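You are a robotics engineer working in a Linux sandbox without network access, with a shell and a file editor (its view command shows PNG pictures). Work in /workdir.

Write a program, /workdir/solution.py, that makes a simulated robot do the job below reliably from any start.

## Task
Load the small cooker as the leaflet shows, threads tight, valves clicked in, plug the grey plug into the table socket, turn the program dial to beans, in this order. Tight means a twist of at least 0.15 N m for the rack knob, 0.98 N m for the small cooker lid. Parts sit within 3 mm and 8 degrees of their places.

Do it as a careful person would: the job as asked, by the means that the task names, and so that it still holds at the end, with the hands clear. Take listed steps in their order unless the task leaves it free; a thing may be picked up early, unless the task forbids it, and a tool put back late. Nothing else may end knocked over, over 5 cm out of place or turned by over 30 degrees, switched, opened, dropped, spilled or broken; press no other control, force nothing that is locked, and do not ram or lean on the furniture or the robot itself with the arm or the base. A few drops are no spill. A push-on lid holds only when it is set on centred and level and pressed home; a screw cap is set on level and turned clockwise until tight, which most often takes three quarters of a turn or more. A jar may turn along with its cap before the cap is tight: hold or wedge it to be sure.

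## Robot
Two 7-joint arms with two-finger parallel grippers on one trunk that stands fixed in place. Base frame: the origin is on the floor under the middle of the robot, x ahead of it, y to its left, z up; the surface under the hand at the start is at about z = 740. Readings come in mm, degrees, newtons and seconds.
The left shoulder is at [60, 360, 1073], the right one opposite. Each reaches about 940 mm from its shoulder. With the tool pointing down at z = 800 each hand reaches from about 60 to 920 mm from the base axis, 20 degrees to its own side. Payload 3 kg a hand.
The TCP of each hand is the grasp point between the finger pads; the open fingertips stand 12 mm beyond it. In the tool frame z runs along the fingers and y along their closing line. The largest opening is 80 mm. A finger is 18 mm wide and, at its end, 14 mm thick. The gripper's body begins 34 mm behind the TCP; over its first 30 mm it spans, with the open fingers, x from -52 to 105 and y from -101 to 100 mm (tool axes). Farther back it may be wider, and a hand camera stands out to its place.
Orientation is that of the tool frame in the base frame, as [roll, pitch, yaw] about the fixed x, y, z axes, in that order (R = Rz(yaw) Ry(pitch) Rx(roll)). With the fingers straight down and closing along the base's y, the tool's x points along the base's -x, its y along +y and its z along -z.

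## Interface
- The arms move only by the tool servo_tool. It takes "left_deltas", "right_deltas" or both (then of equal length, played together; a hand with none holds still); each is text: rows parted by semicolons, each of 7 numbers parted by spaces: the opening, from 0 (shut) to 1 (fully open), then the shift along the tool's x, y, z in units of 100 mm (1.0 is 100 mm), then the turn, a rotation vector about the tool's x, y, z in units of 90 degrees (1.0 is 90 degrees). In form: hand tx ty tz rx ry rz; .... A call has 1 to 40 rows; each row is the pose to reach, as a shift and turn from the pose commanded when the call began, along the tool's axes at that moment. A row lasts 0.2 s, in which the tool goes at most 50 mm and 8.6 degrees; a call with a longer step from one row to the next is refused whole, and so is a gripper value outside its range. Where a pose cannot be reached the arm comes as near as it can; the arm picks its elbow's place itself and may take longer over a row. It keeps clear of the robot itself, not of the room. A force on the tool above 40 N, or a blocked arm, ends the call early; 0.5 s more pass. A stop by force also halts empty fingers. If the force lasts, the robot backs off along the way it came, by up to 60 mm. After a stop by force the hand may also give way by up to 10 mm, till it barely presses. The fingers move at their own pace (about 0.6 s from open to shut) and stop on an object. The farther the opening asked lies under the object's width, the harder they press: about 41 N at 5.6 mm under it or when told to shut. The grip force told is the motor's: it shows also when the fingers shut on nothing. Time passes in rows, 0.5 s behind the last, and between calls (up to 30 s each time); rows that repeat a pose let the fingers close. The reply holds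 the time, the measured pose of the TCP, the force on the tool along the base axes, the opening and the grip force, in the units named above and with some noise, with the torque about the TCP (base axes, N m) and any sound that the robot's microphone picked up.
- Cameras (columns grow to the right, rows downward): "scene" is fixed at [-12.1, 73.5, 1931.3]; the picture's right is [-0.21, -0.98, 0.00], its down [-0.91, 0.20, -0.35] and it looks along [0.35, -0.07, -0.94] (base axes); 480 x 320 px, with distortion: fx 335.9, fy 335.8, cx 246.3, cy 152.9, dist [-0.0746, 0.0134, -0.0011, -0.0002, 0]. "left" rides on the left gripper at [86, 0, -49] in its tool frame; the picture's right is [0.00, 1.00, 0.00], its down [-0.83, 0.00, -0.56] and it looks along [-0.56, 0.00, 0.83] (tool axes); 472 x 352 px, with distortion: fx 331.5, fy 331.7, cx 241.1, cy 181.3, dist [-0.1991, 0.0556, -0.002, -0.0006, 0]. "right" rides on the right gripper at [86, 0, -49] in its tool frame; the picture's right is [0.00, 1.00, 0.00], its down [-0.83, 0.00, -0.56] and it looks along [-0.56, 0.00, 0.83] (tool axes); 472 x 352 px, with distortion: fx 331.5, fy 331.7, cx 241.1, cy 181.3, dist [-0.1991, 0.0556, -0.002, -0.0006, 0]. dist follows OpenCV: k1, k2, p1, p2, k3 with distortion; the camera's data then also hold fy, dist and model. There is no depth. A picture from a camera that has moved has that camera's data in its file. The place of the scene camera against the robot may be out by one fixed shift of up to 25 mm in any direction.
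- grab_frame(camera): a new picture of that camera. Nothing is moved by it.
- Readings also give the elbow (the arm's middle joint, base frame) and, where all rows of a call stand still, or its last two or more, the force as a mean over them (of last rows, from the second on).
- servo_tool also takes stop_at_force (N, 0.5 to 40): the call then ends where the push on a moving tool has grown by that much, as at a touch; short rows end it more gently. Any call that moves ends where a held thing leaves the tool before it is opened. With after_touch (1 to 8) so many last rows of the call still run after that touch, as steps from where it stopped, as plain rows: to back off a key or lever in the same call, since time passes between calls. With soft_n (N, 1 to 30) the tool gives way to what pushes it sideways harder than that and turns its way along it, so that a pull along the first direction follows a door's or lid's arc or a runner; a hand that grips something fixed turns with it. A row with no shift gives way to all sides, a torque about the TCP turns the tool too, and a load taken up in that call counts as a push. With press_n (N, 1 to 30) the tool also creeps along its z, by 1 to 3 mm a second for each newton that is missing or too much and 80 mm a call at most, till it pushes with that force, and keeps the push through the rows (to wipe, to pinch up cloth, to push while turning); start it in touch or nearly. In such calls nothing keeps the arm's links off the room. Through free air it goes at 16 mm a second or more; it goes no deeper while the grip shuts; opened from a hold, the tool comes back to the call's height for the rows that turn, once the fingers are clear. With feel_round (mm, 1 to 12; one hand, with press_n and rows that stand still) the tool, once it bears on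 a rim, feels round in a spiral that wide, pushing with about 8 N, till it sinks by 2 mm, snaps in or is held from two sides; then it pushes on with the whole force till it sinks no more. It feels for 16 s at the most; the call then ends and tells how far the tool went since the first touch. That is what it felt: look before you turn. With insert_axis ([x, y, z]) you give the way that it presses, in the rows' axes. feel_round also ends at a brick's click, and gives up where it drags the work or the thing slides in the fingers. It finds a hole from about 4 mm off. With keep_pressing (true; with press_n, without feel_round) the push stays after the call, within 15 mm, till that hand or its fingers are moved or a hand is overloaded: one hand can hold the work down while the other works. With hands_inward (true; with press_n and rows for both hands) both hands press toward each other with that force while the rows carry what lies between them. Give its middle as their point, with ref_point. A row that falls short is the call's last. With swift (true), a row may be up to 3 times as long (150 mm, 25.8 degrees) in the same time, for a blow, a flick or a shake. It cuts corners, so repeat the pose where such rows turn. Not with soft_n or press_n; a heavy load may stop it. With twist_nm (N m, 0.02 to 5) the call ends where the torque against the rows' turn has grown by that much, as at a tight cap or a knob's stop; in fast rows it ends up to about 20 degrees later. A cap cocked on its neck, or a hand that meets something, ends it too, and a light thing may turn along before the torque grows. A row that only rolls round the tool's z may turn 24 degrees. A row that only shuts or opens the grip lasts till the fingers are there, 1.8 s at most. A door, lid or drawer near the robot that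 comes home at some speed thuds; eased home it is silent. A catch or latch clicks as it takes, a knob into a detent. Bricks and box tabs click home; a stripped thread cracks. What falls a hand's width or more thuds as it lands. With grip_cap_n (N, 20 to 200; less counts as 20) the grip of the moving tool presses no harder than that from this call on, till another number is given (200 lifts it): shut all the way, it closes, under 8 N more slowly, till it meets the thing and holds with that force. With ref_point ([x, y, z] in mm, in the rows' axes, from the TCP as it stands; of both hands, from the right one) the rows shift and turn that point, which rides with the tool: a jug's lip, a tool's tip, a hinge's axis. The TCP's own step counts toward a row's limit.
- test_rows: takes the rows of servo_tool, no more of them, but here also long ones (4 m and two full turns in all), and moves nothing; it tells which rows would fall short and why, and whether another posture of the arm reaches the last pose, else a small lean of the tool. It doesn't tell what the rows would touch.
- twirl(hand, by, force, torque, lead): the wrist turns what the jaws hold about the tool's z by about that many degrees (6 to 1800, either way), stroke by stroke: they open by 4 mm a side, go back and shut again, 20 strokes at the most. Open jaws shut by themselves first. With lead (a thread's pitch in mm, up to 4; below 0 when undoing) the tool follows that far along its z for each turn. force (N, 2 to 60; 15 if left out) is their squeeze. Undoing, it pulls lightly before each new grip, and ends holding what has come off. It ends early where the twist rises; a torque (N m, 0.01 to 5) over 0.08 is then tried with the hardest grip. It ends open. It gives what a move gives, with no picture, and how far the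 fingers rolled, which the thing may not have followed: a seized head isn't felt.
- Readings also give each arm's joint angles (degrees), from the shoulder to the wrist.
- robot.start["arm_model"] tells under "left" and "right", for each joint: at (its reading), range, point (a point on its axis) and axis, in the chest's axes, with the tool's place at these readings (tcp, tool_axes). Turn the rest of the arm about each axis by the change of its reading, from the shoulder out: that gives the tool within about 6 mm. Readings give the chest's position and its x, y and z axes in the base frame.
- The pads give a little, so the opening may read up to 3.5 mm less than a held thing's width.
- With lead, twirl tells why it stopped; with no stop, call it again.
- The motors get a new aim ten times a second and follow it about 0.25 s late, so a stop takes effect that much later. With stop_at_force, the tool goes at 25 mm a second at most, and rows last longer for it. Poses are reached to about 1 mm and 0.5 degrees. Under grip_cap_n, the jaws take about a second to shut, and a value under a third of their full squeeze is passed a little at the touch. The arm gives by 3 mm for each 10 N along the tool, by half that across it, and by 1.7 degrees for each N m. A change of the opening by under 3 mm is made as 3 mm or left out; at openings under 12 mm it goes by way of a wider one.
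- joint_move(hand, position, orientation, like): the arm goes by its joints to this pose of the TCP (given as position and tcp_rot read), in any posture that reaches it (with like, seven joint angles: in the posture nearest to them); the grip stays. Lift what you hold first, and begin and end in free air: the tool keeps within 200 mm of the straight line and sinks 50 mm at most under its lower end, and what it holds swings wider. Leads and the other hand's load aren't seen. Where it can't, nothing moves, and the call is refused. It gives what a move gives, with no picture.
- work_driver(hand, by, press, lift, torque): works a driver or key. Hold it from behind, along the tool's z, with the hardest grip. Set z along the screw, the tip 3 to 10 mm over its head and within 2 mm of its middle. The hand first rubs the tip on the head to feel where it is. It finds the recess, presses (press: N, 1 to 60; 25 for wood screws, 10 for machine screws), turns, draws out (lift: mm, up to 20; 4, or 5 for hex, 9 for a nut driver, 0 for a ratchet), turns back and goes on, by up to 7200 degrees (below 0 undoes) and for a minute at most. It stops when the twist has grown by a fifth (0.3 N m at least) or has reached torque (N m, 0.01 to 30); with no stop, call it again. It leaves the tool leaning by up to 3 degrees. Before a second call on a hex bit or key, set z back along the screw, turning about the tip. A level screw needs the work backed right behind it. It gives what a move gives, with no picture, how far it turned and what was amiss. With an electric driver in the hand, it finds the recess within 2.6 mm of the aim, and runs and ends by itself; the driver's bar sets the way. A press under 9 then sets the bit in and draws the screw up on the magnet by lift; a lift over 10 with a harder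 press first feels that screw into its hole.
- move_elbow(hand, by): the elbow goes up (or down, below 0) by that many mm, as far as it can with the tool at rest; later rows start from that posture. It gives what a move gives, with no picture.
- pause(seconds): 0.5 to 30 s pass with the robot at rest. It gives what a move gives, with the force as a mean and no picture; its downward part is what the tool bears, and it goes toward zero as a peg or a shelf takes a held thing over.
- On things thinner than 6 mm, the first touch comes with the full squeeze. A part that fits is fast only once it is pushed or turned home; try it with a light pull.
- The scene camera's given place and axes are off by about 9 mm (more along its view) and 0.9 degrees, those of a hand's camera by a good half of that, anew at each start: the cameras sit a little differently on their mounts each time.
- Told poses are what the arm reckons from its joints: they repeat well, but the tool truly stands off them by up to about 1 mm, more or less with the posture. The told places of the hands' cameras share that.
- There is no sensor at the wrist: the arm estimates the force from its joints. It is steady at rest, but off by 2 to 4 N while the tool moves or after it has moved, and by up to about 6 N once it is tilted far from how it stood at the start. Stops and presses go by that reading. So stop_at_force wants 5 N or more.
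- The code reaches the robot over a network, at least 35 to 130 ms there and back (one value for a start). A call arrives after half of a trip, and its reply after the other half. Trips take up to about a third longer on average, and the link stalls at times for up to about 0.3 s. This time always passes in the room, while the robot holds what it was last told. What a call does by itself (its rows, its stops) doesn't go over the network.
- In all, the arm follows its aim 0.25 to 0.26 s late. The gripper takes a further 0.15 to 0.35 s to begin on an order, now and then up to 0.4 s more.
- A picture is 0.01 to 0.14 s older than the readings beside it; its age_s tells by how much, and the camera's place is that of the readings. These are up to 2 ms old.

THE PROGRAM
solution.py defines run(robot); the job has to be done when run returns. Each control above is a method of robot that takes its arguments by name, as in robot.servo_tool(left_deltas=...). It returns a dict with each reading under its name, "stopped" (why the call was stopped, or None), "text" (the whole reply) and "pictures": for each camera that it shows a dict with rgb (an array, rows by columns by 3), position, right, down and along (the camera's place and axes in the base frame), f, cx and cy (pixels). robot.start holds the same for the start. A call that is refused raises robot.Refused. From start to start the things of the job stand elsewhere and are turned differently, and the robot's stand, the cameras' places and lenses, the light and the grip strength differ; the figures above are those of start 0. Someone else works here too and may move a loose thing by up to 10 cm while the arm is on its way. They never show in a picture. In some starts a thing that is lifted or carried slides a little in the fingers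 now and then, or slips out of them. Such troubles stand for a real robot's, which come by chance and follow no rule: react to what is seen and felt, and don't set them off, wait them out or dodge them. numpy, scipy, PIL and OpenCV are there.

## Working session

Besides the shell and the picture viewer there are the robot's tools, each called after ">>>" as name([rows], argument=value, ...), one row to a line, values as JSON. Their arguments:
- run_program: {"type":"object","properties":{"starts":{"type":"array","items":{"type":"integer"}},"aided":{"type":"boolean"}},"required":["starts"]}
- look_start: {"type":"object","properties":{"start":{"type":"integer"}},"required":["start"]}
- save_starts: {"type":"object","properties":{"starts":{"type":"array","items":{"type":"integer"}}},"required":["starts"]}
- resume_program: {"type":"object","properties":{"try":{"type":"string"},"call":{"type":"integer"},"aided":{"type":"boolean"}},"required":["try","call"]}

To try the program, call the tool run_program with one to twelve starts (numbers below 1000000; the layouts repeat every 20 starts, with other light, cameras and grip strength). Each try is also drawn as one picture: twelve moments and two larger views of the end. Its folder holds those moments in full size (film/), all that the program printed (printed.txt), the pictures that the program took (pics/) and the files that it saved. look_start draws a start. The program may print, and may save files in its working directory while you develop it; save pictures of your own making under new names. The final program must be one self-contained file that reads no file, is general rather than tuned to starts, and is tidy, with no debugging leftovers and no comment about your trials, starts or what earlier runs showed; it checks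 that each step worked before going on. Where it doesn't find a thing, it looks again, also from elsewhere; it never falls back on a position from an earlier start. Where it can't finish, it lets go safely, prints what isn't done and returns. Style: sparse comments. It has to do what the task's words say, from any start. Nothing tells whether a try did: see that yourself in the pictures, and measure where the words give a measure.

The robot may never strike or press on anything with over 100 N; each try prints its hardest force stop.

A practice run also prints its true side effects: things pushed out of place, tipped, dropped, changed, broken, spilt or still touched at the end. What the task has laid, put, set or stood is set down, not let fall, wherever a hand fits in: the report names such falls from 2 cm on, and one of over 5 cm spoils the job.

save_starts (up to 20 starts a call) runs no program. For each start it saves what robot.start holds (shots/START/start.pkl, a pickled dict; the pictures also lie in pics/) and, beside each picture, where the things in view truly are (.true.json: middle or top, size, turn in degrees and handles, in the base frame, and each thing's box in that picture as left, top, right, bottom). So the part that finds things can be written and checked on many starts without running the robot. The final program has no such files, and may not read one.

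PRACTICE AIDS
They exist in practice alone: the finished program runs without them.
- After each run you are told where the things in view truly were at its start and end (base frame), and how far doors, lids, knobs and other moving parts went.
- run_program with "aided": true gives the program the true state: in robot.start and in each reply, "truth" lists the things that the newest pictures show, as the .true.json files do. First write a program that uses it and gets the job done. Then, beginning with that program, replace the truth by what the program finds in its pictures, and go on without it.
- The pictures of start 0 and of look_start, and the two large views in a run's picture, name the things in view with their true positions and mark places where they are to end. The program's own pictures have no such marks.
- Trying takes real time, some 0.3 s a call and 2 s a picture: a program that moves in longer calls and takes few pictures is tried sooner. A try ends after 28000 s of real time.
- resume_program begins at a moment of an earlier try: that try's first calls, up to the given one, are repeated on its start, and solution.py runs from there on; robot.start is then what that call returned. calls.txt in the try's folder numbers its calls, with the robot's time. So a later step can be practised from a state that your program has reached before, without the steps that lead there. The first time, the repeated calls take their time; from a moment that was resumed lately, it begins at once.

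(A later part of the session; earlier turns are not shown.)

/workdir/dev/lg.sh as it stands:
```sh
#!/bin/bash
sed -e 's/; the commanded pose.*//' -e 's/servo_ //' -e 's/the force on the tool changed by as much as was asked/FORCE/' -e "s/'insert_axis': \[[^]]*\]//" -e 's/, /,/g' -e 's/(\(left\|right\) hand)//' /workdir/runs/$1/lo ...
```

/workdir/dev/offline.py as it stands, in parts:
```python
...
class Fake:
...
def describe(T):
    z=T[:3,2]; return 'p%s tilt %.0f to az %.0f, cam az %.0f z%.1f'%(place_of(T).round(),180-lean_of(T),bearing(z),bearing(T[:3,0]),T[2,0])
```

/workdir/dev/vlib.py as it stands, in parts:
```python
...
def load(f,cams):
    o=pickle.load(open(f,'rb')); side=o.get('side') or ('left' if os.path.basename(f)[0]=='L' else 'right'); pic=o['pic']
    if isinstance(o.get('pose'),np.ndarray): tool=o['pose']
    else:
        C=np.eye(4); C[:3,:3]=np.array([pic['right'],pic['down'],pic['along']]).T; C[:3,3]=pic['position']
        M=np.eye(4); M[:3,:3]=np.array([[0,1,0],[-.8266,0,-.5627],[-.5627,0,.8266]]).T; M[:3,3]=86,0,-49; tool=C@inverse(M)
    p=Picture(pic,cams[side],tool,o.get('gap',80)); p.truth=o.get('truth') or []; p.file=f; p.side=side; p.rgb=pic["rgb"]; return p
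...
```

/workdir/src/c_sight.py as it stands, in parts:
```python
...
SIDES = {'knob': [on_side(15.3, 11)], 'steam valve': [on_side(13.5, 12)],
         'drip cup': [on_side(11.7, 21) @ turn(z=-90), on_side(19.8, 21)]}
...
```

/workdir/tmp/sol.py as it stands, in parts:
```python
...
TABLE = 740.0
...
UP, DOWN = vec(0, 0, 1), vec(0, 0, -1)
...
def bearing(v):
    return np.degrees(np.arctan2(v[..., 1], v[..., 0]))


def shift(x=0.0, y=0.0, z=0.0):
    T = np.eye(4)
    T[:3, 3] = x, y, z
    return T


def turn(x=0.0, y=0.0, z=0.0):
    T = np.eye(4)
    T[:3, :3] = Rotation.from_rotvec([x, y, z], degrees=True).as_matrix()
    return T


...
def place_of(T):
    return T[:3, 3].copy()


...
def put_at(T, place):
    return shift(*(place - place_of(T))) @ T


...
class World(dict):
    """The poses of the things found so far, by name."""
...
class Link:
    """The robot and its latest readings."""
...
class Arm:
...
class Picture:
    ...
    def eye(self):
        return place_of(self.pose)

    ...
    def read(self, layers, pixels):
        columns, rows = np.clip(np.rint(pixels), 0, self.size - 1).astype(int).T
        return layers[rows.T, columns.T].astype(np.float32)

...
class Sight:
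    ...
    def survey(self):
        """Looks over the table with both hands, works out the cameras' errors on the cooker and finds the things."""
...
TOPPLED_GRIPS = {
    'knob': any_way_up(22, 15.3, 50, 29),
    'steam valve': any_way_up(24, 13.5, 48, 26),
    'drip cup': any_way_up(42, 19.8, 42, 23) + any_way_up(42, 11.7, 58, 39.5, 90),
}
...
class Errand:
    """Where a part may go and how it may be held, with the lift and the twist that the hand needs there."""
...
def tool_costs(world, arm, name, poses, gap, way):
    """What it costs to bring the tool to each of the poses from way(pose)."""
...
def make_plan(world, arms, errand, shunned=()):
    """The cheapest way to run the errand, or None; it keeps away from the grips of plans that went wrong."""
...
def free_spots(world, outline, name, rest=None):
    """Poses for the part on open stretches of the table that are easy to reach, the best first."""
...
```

```bash
cd /workdir; for s in 75 76; do echo == $s; dev/lg.sh 021_start$s 200 | grep -E "^(STEP|PLAN|STUDY|DROP|LANDED|SETTLED|FAILURE|SEARCH|TAKE)|UNEVEN|LOCATE" | awk '/STEP knob/{p=1} p' | cut -c1-170; done
```

```text
== 75
STEP knob real 160 cpu 61
PLAN knob right 54.7 [257.4 376.2 757. ] [269.2 122.2 757. ] 0
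TAKE FAILED
SEARCH knob [257.3 376.1 755.3]
   LOCATE knob 0.81 at [257.9 376.4 740. ] err [-0.1  0.4  0. ] yaw -2.8/-5 tilt 0.0/0
   LOCATE knob 0.76 at [258.7 377.2 740. ] err [0.7 1.2 0. ] yaw -4.8/-5 tilt 0.0/0
STUDY knob True mid [258.7 377.2 751.1] lean 0 axis 0 true [258.0,376.0,751.0] -5.0 0
PLAN knob right 36.3 [258.7 377.2 757. ] [490. 270. 757.] 15
TAKE FAILED
PLAN knob right 47.1 [258.7 377.2 757. ] [280. 120. 757.] 15
TAKE FAILED
PLAN knob right 55.3 [258.7 377.2 757. ] [280. 120. 757.] 0
TAKE FAILED
PLAN knob right 56.6 [258.7 377.2 757. ] [370.  90. 757.] 15
TAKE FAILED
PLAN knob right 61.3 [258.7 377.2 757. ] [490. 270. 757.] 15
TAKE FAILED
PLAN knob right 65.4 [258.7 377.2 757. ] [280. 120. 757.] 15
TAKE FAILED
PLAN knob right 67.9 [258.7 377.2 757. ] [280. 120. 757.] 15
FAILURE joint_move was refused: it found no way there; nothing moved
TAKE FAILED
PLAN knob left 61.6 [258.7 377.2 757. ] [370.  90. 757.] 30
PLAN knob right 9.2 [370.4  89.2 756.2] [370.  90. 757.] 15
DROP knob 240 2.107563481046615
SEARCH knob [370.2  90.2 975.8]
   LOCATE knob 0.84 at [368.9  90.7 740. ] err [-0.1  0.7  0. ] yaw -2.2/75 tilt 0.0/0
   LOCATE knob 0.83 at [369.2  91.1 740. ] err [0.2 1.1 0. ] yaw 0.2/75 tilt 0.0/0
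   UNEVEN 0.17
STUDY knob True mid [369.3  91.5 751.1] lean 0 axis 0 true [369.0,90.0,751.0] 75.0 0
LANDED knob [369.0,90.0,751.0] 75.0 0
STEP knob real 538 cpu 156
PLAN knob right 55.7 [363.5  91.5 763. ] [268. 120. 761.] 34
FAILURE joint_move was refused: it found no way there; nothing moved
PLAN knob left 61.9 [291.9 125.4 760.7] [274.3 120.  763.2] 33
STEP knob real 602 cpu 161
SEARCH knob [279.7 119.2 752.9]
   LOCATE knob 0.79 at [275.7 115.1 740. ] err [-1.3  1.1  0. ] yaw -5.0/-97 tilt 0.0/180
   LOCATE knob 0.80 at [276.7 116.1 740. ] err [-0.3  2.1  0. ] yaw -5.9/-97 tilt 0.0/180
   UNEVEN 0.87
STUDY knob True mid [278.  114.8 751.1] lean 180 axis 84 true [277.0,114.0,751.0] -97.0 180
PLAN knob right 11.3 [275.6 120.1 763.2] [268. 120. 761.] 34
TAKE FAILED
SEARCH knob [277.9 114.9 751.1]
   LOCATE knob 0.81 at [277.2 115.  740. ] err [0.2 1.  0. ] yaw 4.7/-97 tilt 0.0/180
   LOCATE knob 0.78 at [276.7 114.6 740. ] err [-0.3  0.6  0. ] yaw 0.1/-97 tilt 0.0/180
STUDY knob True mid [276.8 114.6 751.1] lean 0 axis 0 true [277.0,114.0,751.0] -97.0 180
PLAN knob left 10.7 [276.7 114.6 757. ] [280. 120. 757.] 15
SETTLED knob [277.0,114.0,751.0] 180
STEP steam valve real 679 cpu 171
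PLAN steam valve right 14.0 [262.1 265.7 758. ] [370.  90. 758.] 15
DROP steam valve 240 10.692772739062953
SEARCH steam valve [368.1  89.9 974.6]
   LOCATE steam valve 0.48 at [ 220.3 -287.5  753.5] yaw 95
   LOCATE steam valve 0.00 
STUDY steam valve False true [263.0,265.0,752.0] 87.0 0
   LOCATE steam valve 0.65 at [220.4 386.2 753.5] yaw 92
   LOCATE steam valve 0.00 
STUDY steam valve False true [263.0,265.0,752.0] 87.0 0
   LOCATE steam valve 0.59 at [225.9  34.6 753.5] yaw 14
   LOCATE steam valve 0.14 at [216.4  15.7 753.5] yaw 90
STUDY steam valve False true [263.0,265.0,752.0] 87.0 0
   LOCATE steam valve 0.37 at [419.5 103.4 753.5] yaw 19
   LOCATE steam valve 0.59 at [414.1 101.9 753.5] yaw 19
   UNEVEN 0.20
STUDY steam valve True mid [402.9  98.2 753.5] lean 90 axis -161 true [263.0,265.0,752.0] 87.0 0
LANDED steam valve [263.0,265.0,752.0] 87.0 0
STEP steam valve real 795 cpu 184
STEP steam valve real 795 cpu 184
SEARCH steam valve [368.1  89.9 974.6]
   LOCATE steam valve 0.58 at [413.9 102.  753.5] yaw 19
   LOCATE steam valve 0.64 at [414.2 101.8 753.5] yaw 18
   UNEVEN 0.18
STUDY steam valve True mid [402.8  98.5 753.5] lean 90 axis -162 true [263.0,265.0,752.0] 87.0 0
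FAILURE the steam valve cannot be stood up
STEP drip cup real 815 cpu 186
PLAN drip cup right 4.9 [305.   44.6 774. ] [340.  30. 774.] 0
DROP drip cup 240 12.779804825942392
SEARCH drip cup [336.   29.9 967.3]
   LOCATE drip cup 0.34 at [218.4 -77.1 759.8] yaw 91
   LOCATE drip cup 0.51 at [221.5 146.7 759.8] yaw 88
   LOCATE drip cup 0.09 at [226.5 102.9 759.8] yaw 89
STUDY drip cup False true [306.0,43.0,761.0] -169.0 0
   LOCATE drip cup 0.67 at [ 220.3 -377.   759.8] yaw 90
   LOCATE drip cup 0.00 
STUDY drip cup False true [306.0,43.0,761.0] -169.0 0
   LOCATE drip cup 0.17 at [ 219.2 -181.9  759.8] yaw 90
   LOCATE drip cup 0.36 at [218.6 206.  759.8] yaw 91
   LOCATE drip cup 0.26 at [ 221.4 -223.   740. ] yaw -1
   LOCATE drip cup 0.34 at [901.6 513.1 759.8] yaw 37
   LOCATE drip cup 0.70 at [695.8 113.1 759.8] yaw 71
   LOCATE drip cup 0.00 
STUDY drip cup False true [306.0,43.0,761.0] -169.0 0
FAILURE the drip cup was not found
STEP drip cup real 979 cpu 207
SEARCH drip cup [336.   29.9 967.3]
   LOCATE drip cup 0.28 at [ 218.7 -132.9  759.8] yaw 91
   LOCATE drip cup 0.47 at [221.1 147.7 759.8] yaw 89
   LOCATE drip cup 0.67 at [ 219.7 -376.7  759.8] yaw 90
   LOCATE drip cup 0.00 
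STUDY drip cup False true [306.0,43.0,761.0] -169.0 0
   LOCATE drip cup 0.18 at [ 219.2 -182.6  759.8] yaw 91
   LOCATE drip cup 0.34 at [218.9 255.7 759.8] yaw 90
   LOCATE drip cup 0.25 at [ 220.9 -223.1  740. ] yaw -2
   LOCATE drip cup 0.34 at [577.6 268.3 751.7] yaw -27
   LOCATE drip cup 0.67 at [687.2  88.8 759.8] yaw 71
   LOCATE drip cup 0.00 
STUDY drip cup False true [306.0,43.0,761.0] -169.0 0
FAILURE the drip cup was not found
STEP drip cup real 1084 cpu 225
SEARCH drip cup [336.   29.9 967.3]
   LOCATE drip cup 0.28 at [ 218.6 -132.3  759.8] yaw 90
   LOCATE drip cup 0.45 at [220.6 147.9 759.8] yaw 90
   LOCATE drip cup 0.68 at [ 220.4 -376.4  759.8] yaw 90
   LOCATE drip cup 0.00 
STUDY drip cup False true [306.0,43.0,761.0] -169.0 0
   LOCATE drip cup 0.42 at [242.1 374.2 759.8] yaw 16
   LOCATE drip cup 0.38 at [219.2 204.8 759.8] yaw 91
   LOCATE drip cup 0.26 at [ 221.1 -223.5  740. ] yaw -2
   LOCATE drip cup 0.36 at [576.6 268.8 751.7] yaw -28
   LOCATE drip cup 0.69 at [697.  116.6 759.8] yaw 71
   LOCATE drip cup 0.00 
STUDY drip cup False true [306.0,43.0,761.0] -169.0 0
FAILURE the drip cup was not found
STEP float valve real 1189 cpu 244
PLAN float valve left 11.9 [ 305.6 -137.   755.8] [520.  369.3 862. ] 35
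TAKE FAILED
PLAN float valve left 18.3 [ 305.6 -137.   755.8] [520.  369.3 862. ] 20
DROP float valve 240 11.46690413657548
SEARCH float valve [520.8 357.9 971.6]
   LOCATE float valve 0.40 at [518.3 347.8 746.5] yaw 90
LANDED float valve [314.0,-130.0,747.0] -133.0 91
STEP float valve real 1251 cpu 250
PLAN float valve left 108.6 [514.4 335.8 755.9] [340.   34.  755.9] 35
PLAN float valve left 6.5 [329.2  33.2 756.2] [790.  399.3 862. ] 35
DROP float valve 240 18.31323231788148
SEARCH float valve [789.5 394.2 966.9]
   LOCATE float valve 0.71 at [789.7 379.7 746.5] yaw 90
LANDED float valve [314.0,-130.0,747.0] -133.0 91
STEP plug real 1322 cpu 256
PLAN plug right 3.7 [ 628.2 -443.4  758. ] [ 623.6 -442.9  792.8] 35
DROP plug 110 4.646929589095164
SEARCH plug [ 630.2 -442.3  844.8]
   LOCATE plug 0.63 at [ 660.4 -435.6  740. ] yaw 6
LANDED plug [635.0,-444.0,752.0] -90.0 90
STEP plug real 1359 cpu 259
PLAN plug right 3.7 [ 644.5 -437.1  758. ] [ 623.6 -442.9  792.8] 35
DROP plug 110 8.94257315465942
SEARCH plug [ 632.3 -442.5  845.5]
   LOCATE plug 0.64 at [ 665.4 -442.   740. ] yaw 5
LANDED plug [635.0,-444.0,752.0] -90.0 90
== 76
STEP knob real 164 cpu 62
PLAN knob left 4.5 [426.7 201.4 757. ] [550. 390. 757.] 0
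DROP knob 240 8.579477185136813
SEARCH knob [548.9 389.4 973.6]
   LOCATE knob 0.75 at [499.5 431.8 755.3] err [-8.5  7.8 19.3] yaw -42.6/0 tilt 90.0/90
   LOCATE knob 0.75 at [500.2 431.8 755.3] err [-7.8  7.8 19.3] yaw -42.7/0 tilt 90.0/90
   UNEVEN 0.38
STUDY knob True mid [508.7 424.3 755.3] lean 90 axis -42 true [508.0,424.0,754.0] -131.0 90
LANDED knob [508.0,424.0,754.0] -131.0 90
STEP knob real 206 cpu 66
STEP knob real 206 cpu 66
SEARCH knob [548.9 389.4 973.6]
   LOCATE knob 0.79 at [499.9 431.9 755.3] err [-8.1  7.9 19.3] yaw -42.4/0 tilt 90.0/90
   LOCATE knob 0.77 at [500.  430.9 755.3] err [-8.   6.9 19.3] yaw -39.1/0 tilt 90.0/90
   UNEVEN 0.29
STUDY knob True mid [508.2 424.5 755.3] lean 90 axis -40 true [508.0,424.0,754.0] -131.0 90
FAILURE the knob cannot be stood up
STEP steam valve real 223 cpu 68
PLAN steam valve left 3.1 [433.2 144.2 758. ] [490. 150. 758.] 0
DROP steam valve 240 3.4015736546486792
SEARCH steam valve [489.2 150.7 973.6]
   LOCATE steam valve 0.53 at [ 272.2 -125.2  753.5] err [-241.8 -270.2   14.5] yaw -89.7/0 tilt 90.0/88
   LOCATE steam valve 0.10 at [275.4 -67.1 753.5] err [-238.6 -212.1   14.5] yaw -102.0/0 tilt 90.0/88
STUDY steam valve False true [514.0,145.0,753.0] 77.0 88
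   LOCATE steam valve 0.47 at [270.6   7.9 753.5] err [-243.4 -137.1   14.5] yaw -90.2/0 tilt 90.0/88
   LOCATE steam valve 0.05 at [272.8  10.6 753.5] err [-241.2 -134.4   14.5] yaw -89.8/0 tilt 90.0/88
STUDY steam valve False true [514.0,145.0,753.0] 77.0 88
   LOCATE steam valve 0.57 at [525.  142.9 753.5] err [11.  -2.1 14.5] yaw 163.8/0 tilt 90.0/88
   LOCATE steam valve 0.61 at [501.3 147.9 753.5] err [-12.7   2.9  14.5] yaw -14.0/0 tilt 90.0/88
   UNEVEN 1.28
STUDY steam valve True mid [513.1 145.1 753.5] lean 90 axis -15 true [514.0,145.0,753.0] 77.0 88
LANDED steam valve [514.0,145.0,753.0] 77.0 88
STEP steam valve real 319 cpu 79
PLAN steam valve right 16.1 [502.4 148.  761. ] [484.7 155.3 763.2] 33
STEP steam valve real 349 cpu 81
SEARCH steam valve [489.8 150.5 756.1]
   LOCATE steam valve 0.59 at [489.8 152.1 740. ] yaw 14
   LOCATE steam valve 0.51 at [490.  151.8 740. ] yaw -10
   UNEVEN 1.21
STUDY steam valve True mid [489.  151.1 752.1] lean 180 axis 81 true [514.0,145.0,753.0] 77.0 88
PLAN steam valve left 5.9 [486.4 158.1 763.2] [411. 180. 761.] 57
FAILURE the steam valve slipped in the hand
STEP drip cup real 388 cpu 88
PLAN drip cup left 8.9 [ 331.7 -240.5  774. ] [580. 360. 774.] 0
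DROP drip cup 240 13.397186323925252
SEARCH drip cup [580.3 362.9 968. ]
   LOCATE drip cup 0.09 at [537.5 177.1 759.8] err [ -50.5 -431.9   19.8] yaw -128.6/0 tilt 90.0/90
   LOCATE drip cup 0.40 at [824.2 245.5 759.8] err [ 236.2 -363.5   19.8] yaw -41.5/0 tilt 90.0/90
   LOCATE drip cup 0.47 at [ 268.9 -328.6  759.8] err [-319.1 -937.6   19.8] yaw -89.1/0 tilt 90.0/90
   LOCATE drip cup 0.25 at [ 286.1 -121.3  759.8] err [-301.9 -730.3   19.8] yaw -138.1/0 tilt 90.0/90
   LOCATE drip cup 0.51 at [740.9  29.7 740. ] err [ 152.9 -579.3    0. ] yaw 150.7/31 tilt 0.0/90
   LOCATE drip cup 0.00 
STUDY drip cup False true [588.0,609.0,760.0] 31.0 90
   LOCATE drip cup 0.26 at [ 268.5 -264.7  759.8] err [-319.5 -873.7   19.8] yaw -89.1/0 tilt 90.0/90
   LOCATE drip cup 0.43 at [895.4 219.  759.8] err [ 307.4 -390.    19.8] yaw -140.9/0 tilt 90.0/90
   LOCATE drip cup 0.23 at [ 915.5 -666.8  740. ] err [  327.5 -1275.8     0. ] yaw 88.5/31 tilt 0.0/90
FAILURE the drip cup was not found
STEP drip cup real 493 cpu 110
SEARCH drip cup [580.3 362.9 968. ]
   LOCATE drip cup 0.54 at [904.5 194.4 759.8] err [ 316.5 -414.6   19.8] yaw -14.9/0 tilt 90.0/90
   LOCATE drip cup 0.00 
STUDY drip cup False true [588.0,609.0,760.0] 31.0 90
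   LOCATE drip cup 0.57 at [794.5 250.9 759.8] err [ 206.5 -358.1   19.8] yaw -13.9/0 tilt 90.0/90
   LOCATE drip cup 0.08 at [697.2 137.3 759.8] err [ 109.2 -471.7   19.8] yaw -67.2/0 tilt 90.0/90
STUDY drip cup False true [588.0,609.0,760.0] 31.0 90
   LOCATE drip cup 0.46 at [ 268.9 -328.9  759.8] err [-319.1 -937.9   19.8] yaw -89.1/0 tilt 90.0/90
   LOCATE drip cup 0.25 at [ 282.7 -118.5  759.8] err [-305.3 -727.5   19.8] yaw -138.1/0 tilt 90.0/90
   LOCATE drip cup 0.50 at [726.6  37.9 759.8] err [ 138.6 -571.1   19.8] yaw -31.8/0 tilt 90.0/90
   LOCATE drip cup 0.25 at [ 268.8 -260.3  759.8] err [-319.2 -869.3   19.8] yaw -89.7/0 tilt 90.0/90
   LOCATE drip cup 0.40 at [896.  218.5 759.8] err [ 308.  -390.5   19.8] yaw -140.7/0 tilt 90.0/90
   LOCATE drip cup 0.26 at [ 915.6 -667.9  740. ] err [  327.6 -1276.9     0. ] yaw 89.9/31 tilt 0.0/90
FAILURE the drip cup was not found
STEP drip cup real 586 cpu 129
SEARCH drip cup [580.3 362.9 968. ]
   LOCATE drip cup 0.53 at [908.  193.1 759.8] err [ 320.  -415.9   19.8] yaw -15.4/0 tilt 90.0/90
   LOCATE drip cup 0.00 
STUDY drip cup False true [588.0,609.0,760.0] 31.0 90
   LOCATE drip cup 0.55 at [800.  250.  759.8] err [ 212.  -359.    19.8] yaw -16.5/0 tilt 90.0/90
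   LOCATE drip cup 0.00 
STUDY drip cup False true [588.0,609.0,760.0] 31.0 90
   LOCATE drip cup 0.43 at [ 268.4 -328.8  759.8] err [-319.6 -937.8   19.8] yaw -88.8/0 tilt 90.0/90
   LOCATE drip cup 0.27 at [ 285.9 -120.4  759.8] err [-302.1 -729.4   19.8] yaw -137.3/0 tilt 90.0/90
   LOCATE drip cup 0.42 at [714.7  66.2 759.8] err [ 126.7 -542.8   19.8] yaw -62.0/0 tilt 90.0/90
   LOCATE drip cup 0.28 at [ 268.6 -263.9  759.8] err [-319.4 -872.9   19.8] yaw -89.3/0 tilt 90.0/90
   LOCATE drip cup 0.46 at [829.1 178.7 759.8] err [ 241.1 -430.3   19.8] yaw -168.8/0 tilt 90.0/90
   LOCATE drip cup 0.30 at [ 938. -598.  740.] err [  350. -1207.     0.] yaw 81.4/31 tilt 0.0/90
FAILURE the drip cup was not found
STEP float valve real 675 cpu 148
PLAN float valve left 10.3 [ 425.  -200.   755.8] [409.3 180.  862. ] 28
DROP float valve 240 13.891015075933954
SEARCH float valve [397.  180.6 971.7]
   LOCATE float valve 0.57 at [296.9 156.9 746.5] err [-1.4  0.9 -0.5] yaw 35.4/130 tilt 90.0/91
LANDED float valve [308.0,163.0,747.0] 130.0 91
STEP float valve real 703 cpu 150
PLAN float valve left 6.0 [314.8 169.7 755.8] [483.4 143.4 862. ] 28
DROP float valve 240 11.368388929994472
SEARCH float valve [491.8 150.9 971.7]
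   LOCATE float valve 0.17 at [475.3 159.1 746.5] err [-7.   1.6 -5.5] yaw -27.1/0 tilt 90.0/0
   LOCATE float valve 0.12 at [496.4 136.  746.5] err [ 1.3 -4.1 -5.5] yaw 99.8/0 tilt 90.0/0
   LOCATE float valve 0.14 at [489.2 140.9 746.5] err [-0.6  0.4 -5.5] yaw 74.5/0 tilt 90.0/0
   LOCATE float valve 0.16 at [490.2 146.5 746.5] err [ 0.5  6.  -5.5] yaw 74.2/0 tilt 90.0/0
   LOCATE float valve 0.09 at [508.6 155.5 746.5] err [ 7.5 -5.3 -5.5] yaw -132.7/0 tilt 90.0/0
   LOCATE float valve 0.00 
   LOCATE float valve 0.00 
   LOCATE float valve 0.00 
FAILURE the float valve was not found
STEP plug real 793 cpu 158
PLAN plug right 3.8 [ 678.6 -542.7  758. ] [ 673.7 -538.2  792.8] 35
DROP plug 110 1.7983950237777346
SEARCH plug [ 681.2 -538.3  843.8]
   LOCATE plug 0.60 at [ 716.9 -534.7  740. ] err [2.5 0.  0. ] yaw 8.4/10 tilt 0.0/90
LANDED plug [707.0,-536.0,752.0] -80.0 90
STEP plug real 822 cpu 160
PLAN plug right 3.8 [ 701.1 -537.   758. ] [ 673.7 -538.2  792.8] 35
DROP plug 110 7.725323437817572
SEARCH plug [ 681.6 -538.1  845.3]
   LOCATE plug 0.62 at [ 694.9 -539.9  740. ] err [ 2.4 -0.1  0. ] yaw 0.8/2 tilt 0.0/90
LANDED plug [685.0,-540.0,752.0] -88.0 90
```

```bash
cd /workdir; cat dev/offline.py dev/vlib.py dev/t9.py dev/crop.py; dev/lg.sh 021_start76 260 | awk '/PLAN steam valve left 5.9/,/STEP drip cup/'
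```

```text
import os,sys,glob,json,pickle,time
os.chdir('/workdir/tmp')
exec(''.join(open(f).read() for f in sorted(glob.glob('/workdir/src/[a-z]_*.py')))+open('/workdir/dev/hooks.py').read())
class Fake:
    def __init__(s,n):
        s.start=pickle.load(open(f'/workdir/shots/{n}/start.pkl','rb'))
def layout(n):
    TRUTH.clear()
    for f in glob.glob(f'/workdir/shots/{n}/**/*.true.json',recursive=True):
        d=json.load(open(f)); note_truth({'truth':d if isinstance(d,list) else d.get('things',d)})
    for f in glob.glob(f'/workdir/runs/009_start{n}/[LR]_*.pkl'): note_truth(pickle.load(open(f,'rb')))
    w=World({k:true_pose(k) for k in TRUTH if k in SHAPES}); c=w['cooker']; w['dial']=c@DIAL
    w.setdefault('leaflet',c@shift(288)); w.setdefault('socket',c@shift(190.5,-420)); w.setdefault('block',c@shift(-220,-35))
    link=Link(Fake(n)); return w,[Arm(link,s,w) for s in ('left','right')]
def describe(T):
    z=T[:3,2]; return 'p%s tilt %.0f to az %.0f, cam az %.0f z%.1f'%(place_of(T).round(),180-lean_of(T),bearing(z),bearing(T[:3,0]),T[2,0])
exec(open('/workdir/dev/offline.py').read())
np.set_printoptions(precision=2, suppress=True, linewidth=200)
def truth_world(truth, prior=None):
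    TRUTH.clear(); note_truth({'truth':truth}); w=World()
    for k in TRUTH:
        if k in MODELS and k!='leaflet':
            w[k]=true_pose(k)
    return w
def load(f,cams):
    o=pickle.load(open(f,'rb')); side=o.get('side') or ('left' if os.path.basename(f)[0]=='L' else 'right'); pic=o['pic']
    if isinstance(o.get('pose'),np.ndarray): tool=o['pose']
    else:
        C=np.eye(4); C[:3,:3]=np.array([pic['right'],pic['down'],pic['along']]).T; C[:3,3]=pic['position']
        M=np.eye(4); M[:3,:3]=np.array([[0,1,0],[-.8266,0,-.5627],[-.5627,0,.8266]]).T; M[:3,3]=86,0,-49; tool=C@inverse(M)
    p=Picture(pic,cams[side],tool,o.get('gap',80)); p.truth=o.get('truth') or []; p.file=f; p.side=side; p.rgb=pic["rgb"]; return p
def overlay(p,items,world,sc=2,gam=.7,crop=None):
    im=cv2.resize((255*(p.rgb[...,::-1]/255.)**gam).astype(np.uint8),None,fx=sc,fy=sc,interpolation=cv2.INTER_CUBIC); us=[]
    for name,T in items:
        e,s,_=p.features(name,T,world); m=MODELS[name]
        for u in p.project(carry(T,m.points[e]))[0]:
            cv2.circle(im,tuple(np.round((u+.5)*sc-.5).astype(int).tolist()),1,(255,0,255),-1); us.append((u+.5)*sc)
    if crop:
        us=np.array(us) if us else np.zeros((1,2)); im=cv2.getRectSubPix(im,crop,tuple(np.round((us.min(0)+us.max(0))/2).tolist()))
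    im=np.ascontiguousarray(im[::-1,::-1]); cv2.putText(im,'/'.join(getattr(p,'file','').split('/')[-2:])[:-4],(3,12),0,.4,(0,255,255),1); return im
def sheet(L,cols,out='/workdir/tmp/m.png'):
    while len(L)%cols: L.append(L[0]*0)
    cv2.imwrite(out,np.vstack([np.hstack(L[i:i+cols]) for i in range(0,len(L),cols)]))
FLAT=(3,3,0,0,0,3)

def dataset(d):
    cams={'left':Camera(),'right':Camera()}; S=[]; shared={}; last=World()
    files=sorted(glob.glob(d+'/[LR]_*.pkl')+glob.glob(d+'/*_look.pkl')+glob.glob(d+'/*_over.pkl')*('009' not in d))
    for f in files:
        p=load(f,cams); w=truth_world(p.truth)
        for k in list(w):
            t=TRUTH[k]
            if (k in('float valve','spoon') and 5<t['tilt']<85) or (k not in ('float valve','spoon','plug','dial','socket') and t.get('tilt',0)>2): del w[k]
            elif k=='float valve' and t['tilt']>60 and t['foot_top_z']!=[740,754]: del w[k]
        last.update(w); last['leaflet']=last['cooker']@shift(288) if 'cooker' in last else np.eye(4); p.world=World(last); p.items=[]
        for k,T in w.items():
            if k=='dial' and 'cooker' not in w: continue
            key=(k,)+tuple(T.round(1).ravel())
            up=T[2,3]>760 and k!='dial'
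            u=shared.setdefault(key,Unknown(k,T,(1,1,.5*up,0,0,2) if k!='dial' else (1,1,1,1,0,0)))
            if p.features(k,T,p.world)[2]>.3: p.items.append(u); S.append((p,u))
    return cams,S
_features=Picture.features
Picture.features=lambda s,name,T,world:_features(s,name,T,getattr(s,'world',world))

def survey_set(d):
    cams={'left':Camera(),'right':Camera()}
    P=[load(f,cams) for f in sorted(glob.glob(d+'/*_[LR][oic][01].pkl'))]; w=World()
    for p in P: w.update(truth_world(p.truth))
    w['leaflet']=w['cooker']@shift(288); w['dial']=w['cooker']@DIAL@turn(x=-120)
    return cams,P,w
SURVEYS=[d for d in sorted(glob.glob('/workdir/runs/01[23]_start*')) if len(glob.glob(d+'/*_L*.pkl'))>5]
def calibrated(d):
    cams,P,w=survey_set(d)
    for dd,errs,ww in pickle.load(open('/workdir/tmp/survey_fits.pkl','rb')):
        if dd==d:
            for k in cams: cams[k].error=errs[k].copy(); cams[k].offset=nudge(errs[k])
            return cams,P,World(ww)
def err(name,T,R):
    if T is None: return np.array([999,0])
    m=MODELS[name].middle; sym={'rack':120,'block':90,'drip cup':180}.get(name,360); a=bearing((T@inverse(R))[:3,0])
    if name in('pot','bean pan','rice pan','knob','steam valve'): a=0; m=m*vec(0,0,1)
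    if name in('rack','block','drip cup'): m=m*vec(0,0,1)
    return np.array([norm(carry(T,m)-carry(R,m)),(a+sym/2)%sym-sym/2])
exec(open('/workdir/dev/offline.py').read())
for n in map(int,sys.argv[1:]):
    w,arms=layout(n); w['robot']=np.eye(4); c=w['cooker']; C=place_of(c); costs=[]; t0=time.time()
    outline=np.array([[-1,0,C[0]-310],[1,0,-C[0]-387],[0,1,-C[1]-592],[0,-1,C[1]-592]])
    lid=c@shift(z=186)@turn(z=-90); notes=[]
    goals={'pot':(c@shift(z=72),126),'rack':(c@shift(z=63)@turn(z=34),150),'bean pan':(c@shift(z=123),84),'rice pan':(c@shift(z=123),84),'knob':(c@shift(z=163),18),'lid':(lid@turn(z=36),22),'steam valve':(lid@STEAM_PIN@shift(z=-8),14),'float valve':(lid@FLOAT_SEAT@shift(z=-6.5),12),'drip cup':(c@CUP_HOLDER@shift(z=-20),28),'spoon':(c@SPOON_HOLDER@shift(z=-45),53),'plug':(w['socket']@shift(-3,0,35),26)}
    class H(Handler):
        def __init__(s): s.world,s.arms,s.done,s.shunned=w,arms,[],[]; s.sight=s; s.outline=outline
        def move_aside(s,name,p): notes.append('     aside %s %s c%.0f %s -> %s'%(name,p.arm.side,p.cost,describe(p.take),place_of(p.leave).round())); w[name]=p.leave@inverse(p.grip.tool)
    h=H()
    for name,(g,entry) in goals.items():
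        if name not in w: costs.append('?'); continue
        e=Errand(name,spins(name,g),GRIPS[name],entry+25,62*(name=='lid'))
        for _ in range(4):
            p=make_plan(w,arms,e)
            if p and p.cost<=32: break
            notes.append('   %s %s: %s'%(name,(place_of(w[name])-C)[:2].round(),p and '%s c%.1f  %s'%(p.arm.side,p.cost,describe(p.take))))
            if not h.make_room(e,p): notes.append('     NO ROOM'); break
        costs.append('%s%.0f'%(p.arm.side[0],p.cost) if p else 'NONE'); h.done.append(name)
        w[name]=lid if name=='lid' else g if name not in ('pot','rack','bean pan','rice pan') else c@shift(z=SEATED[name])
    print('start',n,C[:2],*costs,'%.0fs'%(time.time()-t0)); print(*notes,sep='\n',end='\n' if notes else '',flush=True)
# crop.py truthname half scale cols files... : crops round the true centre
exec(open('/workdir/dev/vlib.py').read())
name=sys.argv[1]; half=float(sys.argv[2]); L=[]; size=int(sys.argv[3])
for f in sys.argv[5:]:
    f='/workdir/runs/'+f; o=pickle.load(open(f,'rb')); cam=Camera(); cam.error=o['error']; cam.offset=nudge(o['error'])
    p=load(f,{o['side']:cam}); t=[t for t in p.truth if name in t['name']]
    if not t: continue
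    c=vec(*t[0]['centre']); u=p.project(c)[0]; r=int(half*p.scale(c))
    im=cv2.getRectSubPix(np.ascontiguousarray(p.rgb[...,::-1]),(2*r,2*r),tuple(u.tolist()))
    im=cv2.resize((255*(im/255.)**.7).astype(np.uint8),(size,size),interpolation=cv2.INTER_CUBIC)[::-1,::-1].copy()
    v=unit(p.eye-c); cv2.putText(im,'%s az%.0f el%.0f d%.0f y%s t%s'%(f.split('/')[-1][:3],bearing(v),np.degrees(np.arcsin(v[2])),norm(p.eye-c),t[0].get('yaw'),t[0].get('tilt')),(3,12),0,.4,(0,255,255),1); L.append(im)
sheet(L,int(sys.argv[4]))
PLAN steam valve left 5.9 [486.4 158.1 763.2] [411. 180. 761.] 57
#232 t356 l  p[465.5,213.1,800.5] r[-179.8,-57.1,-69.7] F[2.9,1.7,0.9] M[-0.01,0.21,0.15] gap 48.0 q[-31,24,35,148,105,40,9] 
   look 233_steam l
   REFIT steam valve True rate 0.57 share 1.00 moved [0.  0.4 0. ] at [489.  151.4 764.2] yaw -10
#234 t357 l  p[477.2,183.1,780.8] r[-179.8,-57.0,-69.7] F[1.8,-0.8,-1.1] M[0.01,0.51,0.31] gap 48.0 q[-27,30,35,143,109,37,6] 
#235 t360 l {'stop_at_force': 9} p[486.4,158.7,763.3] r[-179.8,-57.0,-69.7] F[1.9,2.0,0.1] M[-0.09,0.5,0.0] gap 48.0 q[-23,36,35,138,113,35,2] 
#236 t362 l {'grip_cap_n': 200} p[486.4,158.7,763.3] r[-179.8,-57.0,-69.7] F[1.8,2.0,0.0] M[-0.08,0.49,0.01] gap 25.4 q[-23,36,35,138,113,35,2] 
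#237 t364 l  p[486.7,158.5,823.1] r[-179.9,-56.9,-69.5] F[3.0,1.2,-0.9] M[0.0,0.39,-0.12] gap 0.0 q[-26,24,40,144,110,36,13] stopped in row 7 : the held thing left the tool
FAILURE the steam valve slipped in the hand
#238 t365 l  p[486.8,158.3,823.0] r[-179.8,-57.0,-69.7] F[2.7,1.2,-1.4] M[-0.12,0.37,-0.11] gap 0.0 q[-26,24,39,144,110,36,13] 
#239 t367 l  p[486.7,158.3,823.0] r[-179.8,-57.0,-69.7] F[2.7,1.3,-1.4] M[-0.13,0.36,-0.11] gap 60.5 q[-26,24,39,144,110,36,13] 
#240 t368 l  p[486.3,158.3,883.3] r[-179.8,-57.0,-69.7] F[1.4,0.9,0.6] M[-0.02,0.29,0.1] gap 60.5 q[-28,10,43,148,106,40,26] 
STEP drip cup real 388 cpu 88
```

```bash
cd /workdir; export OMP_NUM_THREADS=1 OPENBLAS_NUM_THREADS=1; cat > dev/t31.py <<'E'
exec(open('/workdir/dev/offline.py').read())
w0,outline=pickle.load(open('/workdir/runs/021_start76/survey.pkl','rb'))
w=World(w0); link=Link(Fake(16)); arms=[Arm(link,s,w) for s in ('left','right')]
name='knob'
T=shift(508.2,424.5,TABLE)@turn(z=-40+180)@SIDES[name][0]; w[name]=T
print(T, bearing(T[:3,2]))
as_it_is = put_at(T, UP * (T[2, 3] - TABLE))
for rest in (np.eye(4),as_it_is):
    spots=free_spots(w,outline,name,rest); print(len(spots),[place_of(s) for s in spots[::8]])
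    for g in TOPPLED_GRIPS[name]:
        print(describe(T@g.tool),[tool_costs(w,a,name,[T@g.tool],g.opening,backed).round() for a in arms],[tool_costs(w,a,name,[S@g.tool for S in spots],g.width+10,raised).min().round() for a in arms])
    p=make_plan(w,arms,Errand(name,spots,TOPPLED_GRIPS[name])); print(p and (p.cost,describe(p.take),describe(p.leave)))
E
python dev/t31.py
```

```text
[[ -0.   -0.6   0.8 499.8]
 [  0.   -0.8  -0.6 431.6]
 [  1.    0.    0.  755.3]
 [  0.    0.    0.    1. ]] -40.00000000000001
48 [array([580., 360., 740.]), array([520., 240., 740.]), array([520., 150., 740.]), array([340., 210., 740.]), array([670., 210., 740.]), array([430., 210., 740.])]
p[517. 417. 761.] tilt 33 to az 140, cam az -40 z-0.5 [array([2078.]), array([2088.])] [np.float64(3.0), np.float64(6.0)]
p[517. 417. 761.] tilt 56 to az 140, cam az 140 z0.8 [array([2077.]), array([2088.])] [np.float64(1.0), np.float64(6.0)]
p[513. 421. 755.] tilt 90 to az 140, cam az -40 z-1.0 [array([4225.]), array([4235.])] [np.float64(1.0), np.float64(4.0)]
p[508. 424. 757.] tilt 0 to az 0, cam az -40 z0.0 [array([1029.]), array([1040.])] [np.float64(2178.0), np.float64(2181.0)]
p[508. 424. 757.] tilt 0 to az -55, cam az 140 z-0.0 [array([1029.]), array([1040.])] [np.float64(2940.0), np.float64(2944.0)]
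p[499. 432. 761.] tilt 33 to az -40, cam az 140 z-0.5 [array([1068.]), array([1078.])] [np.float64(7088.0), np.float64(7091.0)]
p[499. 432. 761.] tilt 56 to az -40, cam az -40 z0.8 [array([2078.]), array([2089.])] [np.float64(10375.0), np.float64(10379.0)]
p[504. 428. 755.] tilt 90 to az -40, cam az -40 z-1.0 [array([4225.]), array([4235.])] [np.float64(11373.0), np.float64(11377.0)]
p[508. 424. 757.] tilt 0 to az -40, cam az 140 z-0.0 [array([1029.]), array([1040.])] [np.float64(2940.0), np.float64(2944.0)]
p[508. 424. 757.] tilt 0 to az 50, cam az -40 z0.0 [array([1029.]), array([1040.])] [np.float64(2178.0), np.float64(2181.0)]
None
48 [array([580. , 360. , 755.3]), array([520. , 240. , 755.3]), array([520. , 150. , 755.3]), array([340. , 210. , 755.3]), array([670. , 210. , 755.3]), array([430. , 210. , 755.3])]
p[517. 417. 761.] tilt 33 to az 140, cam az -40 z-0.5 [array([2078.]), array([2088.])] [np.float64(1.0), np.float64(6.0)]
p[517. 417. 761.] tilt 56 to az 140, cam az 140 z0.8 [array([2077.]), array([2088.])] [np.float64(4.0), np.float64(6.0)]
p[513. 421. 755.] tilt 90 to az 140, cam az -40 z-1.0 [array([4225.]), array([4235.])] [np.float64(2855.0), np.float64(2858.0)]
p[508. 424. 757.] tilt 0 to az 0, cam az -40 z0.0 [array([1029.]), array([1040.])] [np.float64(1.0), np.float64(4.0)]
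p[508. 424. 757.] tilt 0 to az -55, cam az 140 z-0.0 [array([1029.]), array([1040.])] [np.float64(1.0), np.float64(5.0)]
p[499. 432. 761.] tilt 33 to az -40, cam az 140 z-0.5 [array([1068.]), array([1078.])] [np.float64(1.0), np.float64(6.0)]
p[499. 432. 761.] tilt 56 to az -40, cam az -40 z0.8 [array([2078.]), array([2089.])] [np.float64(2.0), np.float64(6.0)]
p[504. 428. 755.] tilt 90 to az -40, cam az -40 z-1.0 [array([4225.]), array([4235.])] [np.float64(2855.0), np.float64(2858.0)]
p[508. 424. 757.] tilt 0 to az -40, cam az 140 z-0.0 [array([1029.]), array([1040.])] [np.float64(1.0), np.float64(5.0)]
p[508. 424. 757.] tilt 0 to az 50, cam az -40 z0.0 [array([1029.]), array([1040.])] [np.float64(1.0), np.float64(4.0)]
None
```

```bash
cd /workdir; export OMP_NUM_THREADS=1 OPENBLAS_NUM_THREADS=1; cat dev/ov.py; dev/lg.sh 021_start75 160 | grep -B4 -E "LOCATE drip cup 0.70|LOCATE drip cup 0.67 at \[ 220.3" | grep -E "look|LOCATE"; dev/lg.sh 021_start76 160 | grep -B6 -E "LOCATE drip cup 0.57|LOCATE drip cup 0.54|LOCATE steam valve 0.53" | grep -E "look|LOCATE"; dev/lg.sh 021_start75 160 | grep -A16 SURVEY
```

```text
# overlay of the believed world on saved pictures: ov.py names scale cropW cropH cols files...
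exec(open('/workdir/dev/vlib.py').read())
names=sys.argv[1].split(','); sc=int(sys.argv[2]); L=[]
for f in sys.argv[6:]:
    f='/workdir/runs/'+f; o=pickle.load(open(f,'rb')); cam=Camera(); cam.error=o['error']; cam.offset=nudge(o['error'])
    p=load(f,{o['side']:cam}); w=World(o['world'])
    L.append(overlay(p,[(n,w[n]) for n in names if n in w],w,sc,crop=(int(sys.argv[3]),int(sys.argv[4])) if int(sys.argv[3]) else None))
sheet(L,int(sys.argv[5]))
   look 523_drip r
   look 526_drip r
   LOCATE drip cup 0.67 at [ 220.3 -377.   759.8] yaw 90
   look 570_drip r
   look 573_drip r
   LOCATE drip cup 0.70 at [695.8 113.1 759.8] yaw 71
   look 114_steam l
   look 117_steam l
   LOCATE steam valve 0.53 at [ 272.2 -125.2  753.5] err [-241.8 -270.2   14.5] yaw -89.7/0 tilt 90.0/88
   look 335_drip l
   look 338_drip l
   LOCATE drip cup 0.54 at [904.5 194.4 759.8] err [ 316.5 -414.6   19.8] yaw -14.9/0 tilt 90.0/90
   look 344_drip l
   look 347_drip l
   look 350_drip l
   LOCATE drip cup 0.57 at [794.5 250.9 759.8] err [ 206.5 -358.1   19.8] yaw -13.9/0 tilt 90.0/90
SURVEY real 160 cpu 61 [array([-3.2, 3.6, 5.2,-0.4,-0. ,-0.3]),array([-0.2, 0.8,-4.9,-0.5, 0.1,-0. ])] missing []
    cooker at [539.4 -23.1 740. ] err [-0.6  0.9  0. ] yaw 0.1/0 tilt 0.0/0
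    leaflet at [831.2 -23.2 740. ] yaw 0
    pot at [634.9 247.7 740. ] err [-1.1  0.7  0. ] yaw 4.8/-93 tilt 0.0/0
    lid at [ 394.4 -338.2  740. ] err [-0.6  0.8  0. ] yaw -54.9/-54 tilt 0.0/0
    bean pan at [614.7 494.5 740. ] err [-0.3  0.5  0. ] yaw 9.8/-50 tilt 0.0/0
    rice pan at [377.3 423.1 740. ] err [ 0.3 -0.9  0. ] yaw -1.5/-87 tilt 0.0/0
    rack at [384.4 225.4 740. ] err [-0.6  0.4  0. ] yaw 31.5/-88 tilt 0.0/0
    socket at [ 729.6 -442.8  740. ] err [-0.9  1.2  0. ] yaw 0.0/0 tilt 0.0/90
    spoon at [ 423.4 -532.   746.7] err [-1.5  0.  -0.3] yaw -177.3/-177 tilt 90.0/90
    block at [319.5 -58.3 740. ] err [-0.5  0.7  0. ] yaw 0.3/0 tilt 0.0/0
    plug at [ 644.2 -443.1  740. ] err [1.7 0.9 0. ] yaw 1.1/0 tilt 0.0/90
    knob at [266.6 382.3 755.3] err [ 8.6  6.3 15.3] yaw -146.7/0 tilt 90.0/0
    drip cup at [305.   44.6 740. ] err [-1.   1.6  0. ] yaw 10.5/-169 tilt 0.0/0
    steam valve at [262.1 265.7 740. ] err [-0.9  0.7  0. ] yaw -6.2/87 tilt 0.0/0
    float valve at [ 321.5 -121.8  746.5] err [-1.1 -0.1 -0.5] yaw -136.3/-133 tilt 90.0/91
STEP knob real 160 cpu 61
```

```bash
cd /workdir; export OMP_NUM_THREADS=1 OPENBLAS_NUM_THREADS=1; python dev/ov.py cooker,leaflet 1 0 0 3 021_start75/570_drip.pkl 021_start75/573_drip.pkl 021_start75/526_drip.pkl 021_start76/335_drip.pkl 021_start76/338_drip.pkl 021_start76/347_drip.pkl
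```

```text
(no output)
```

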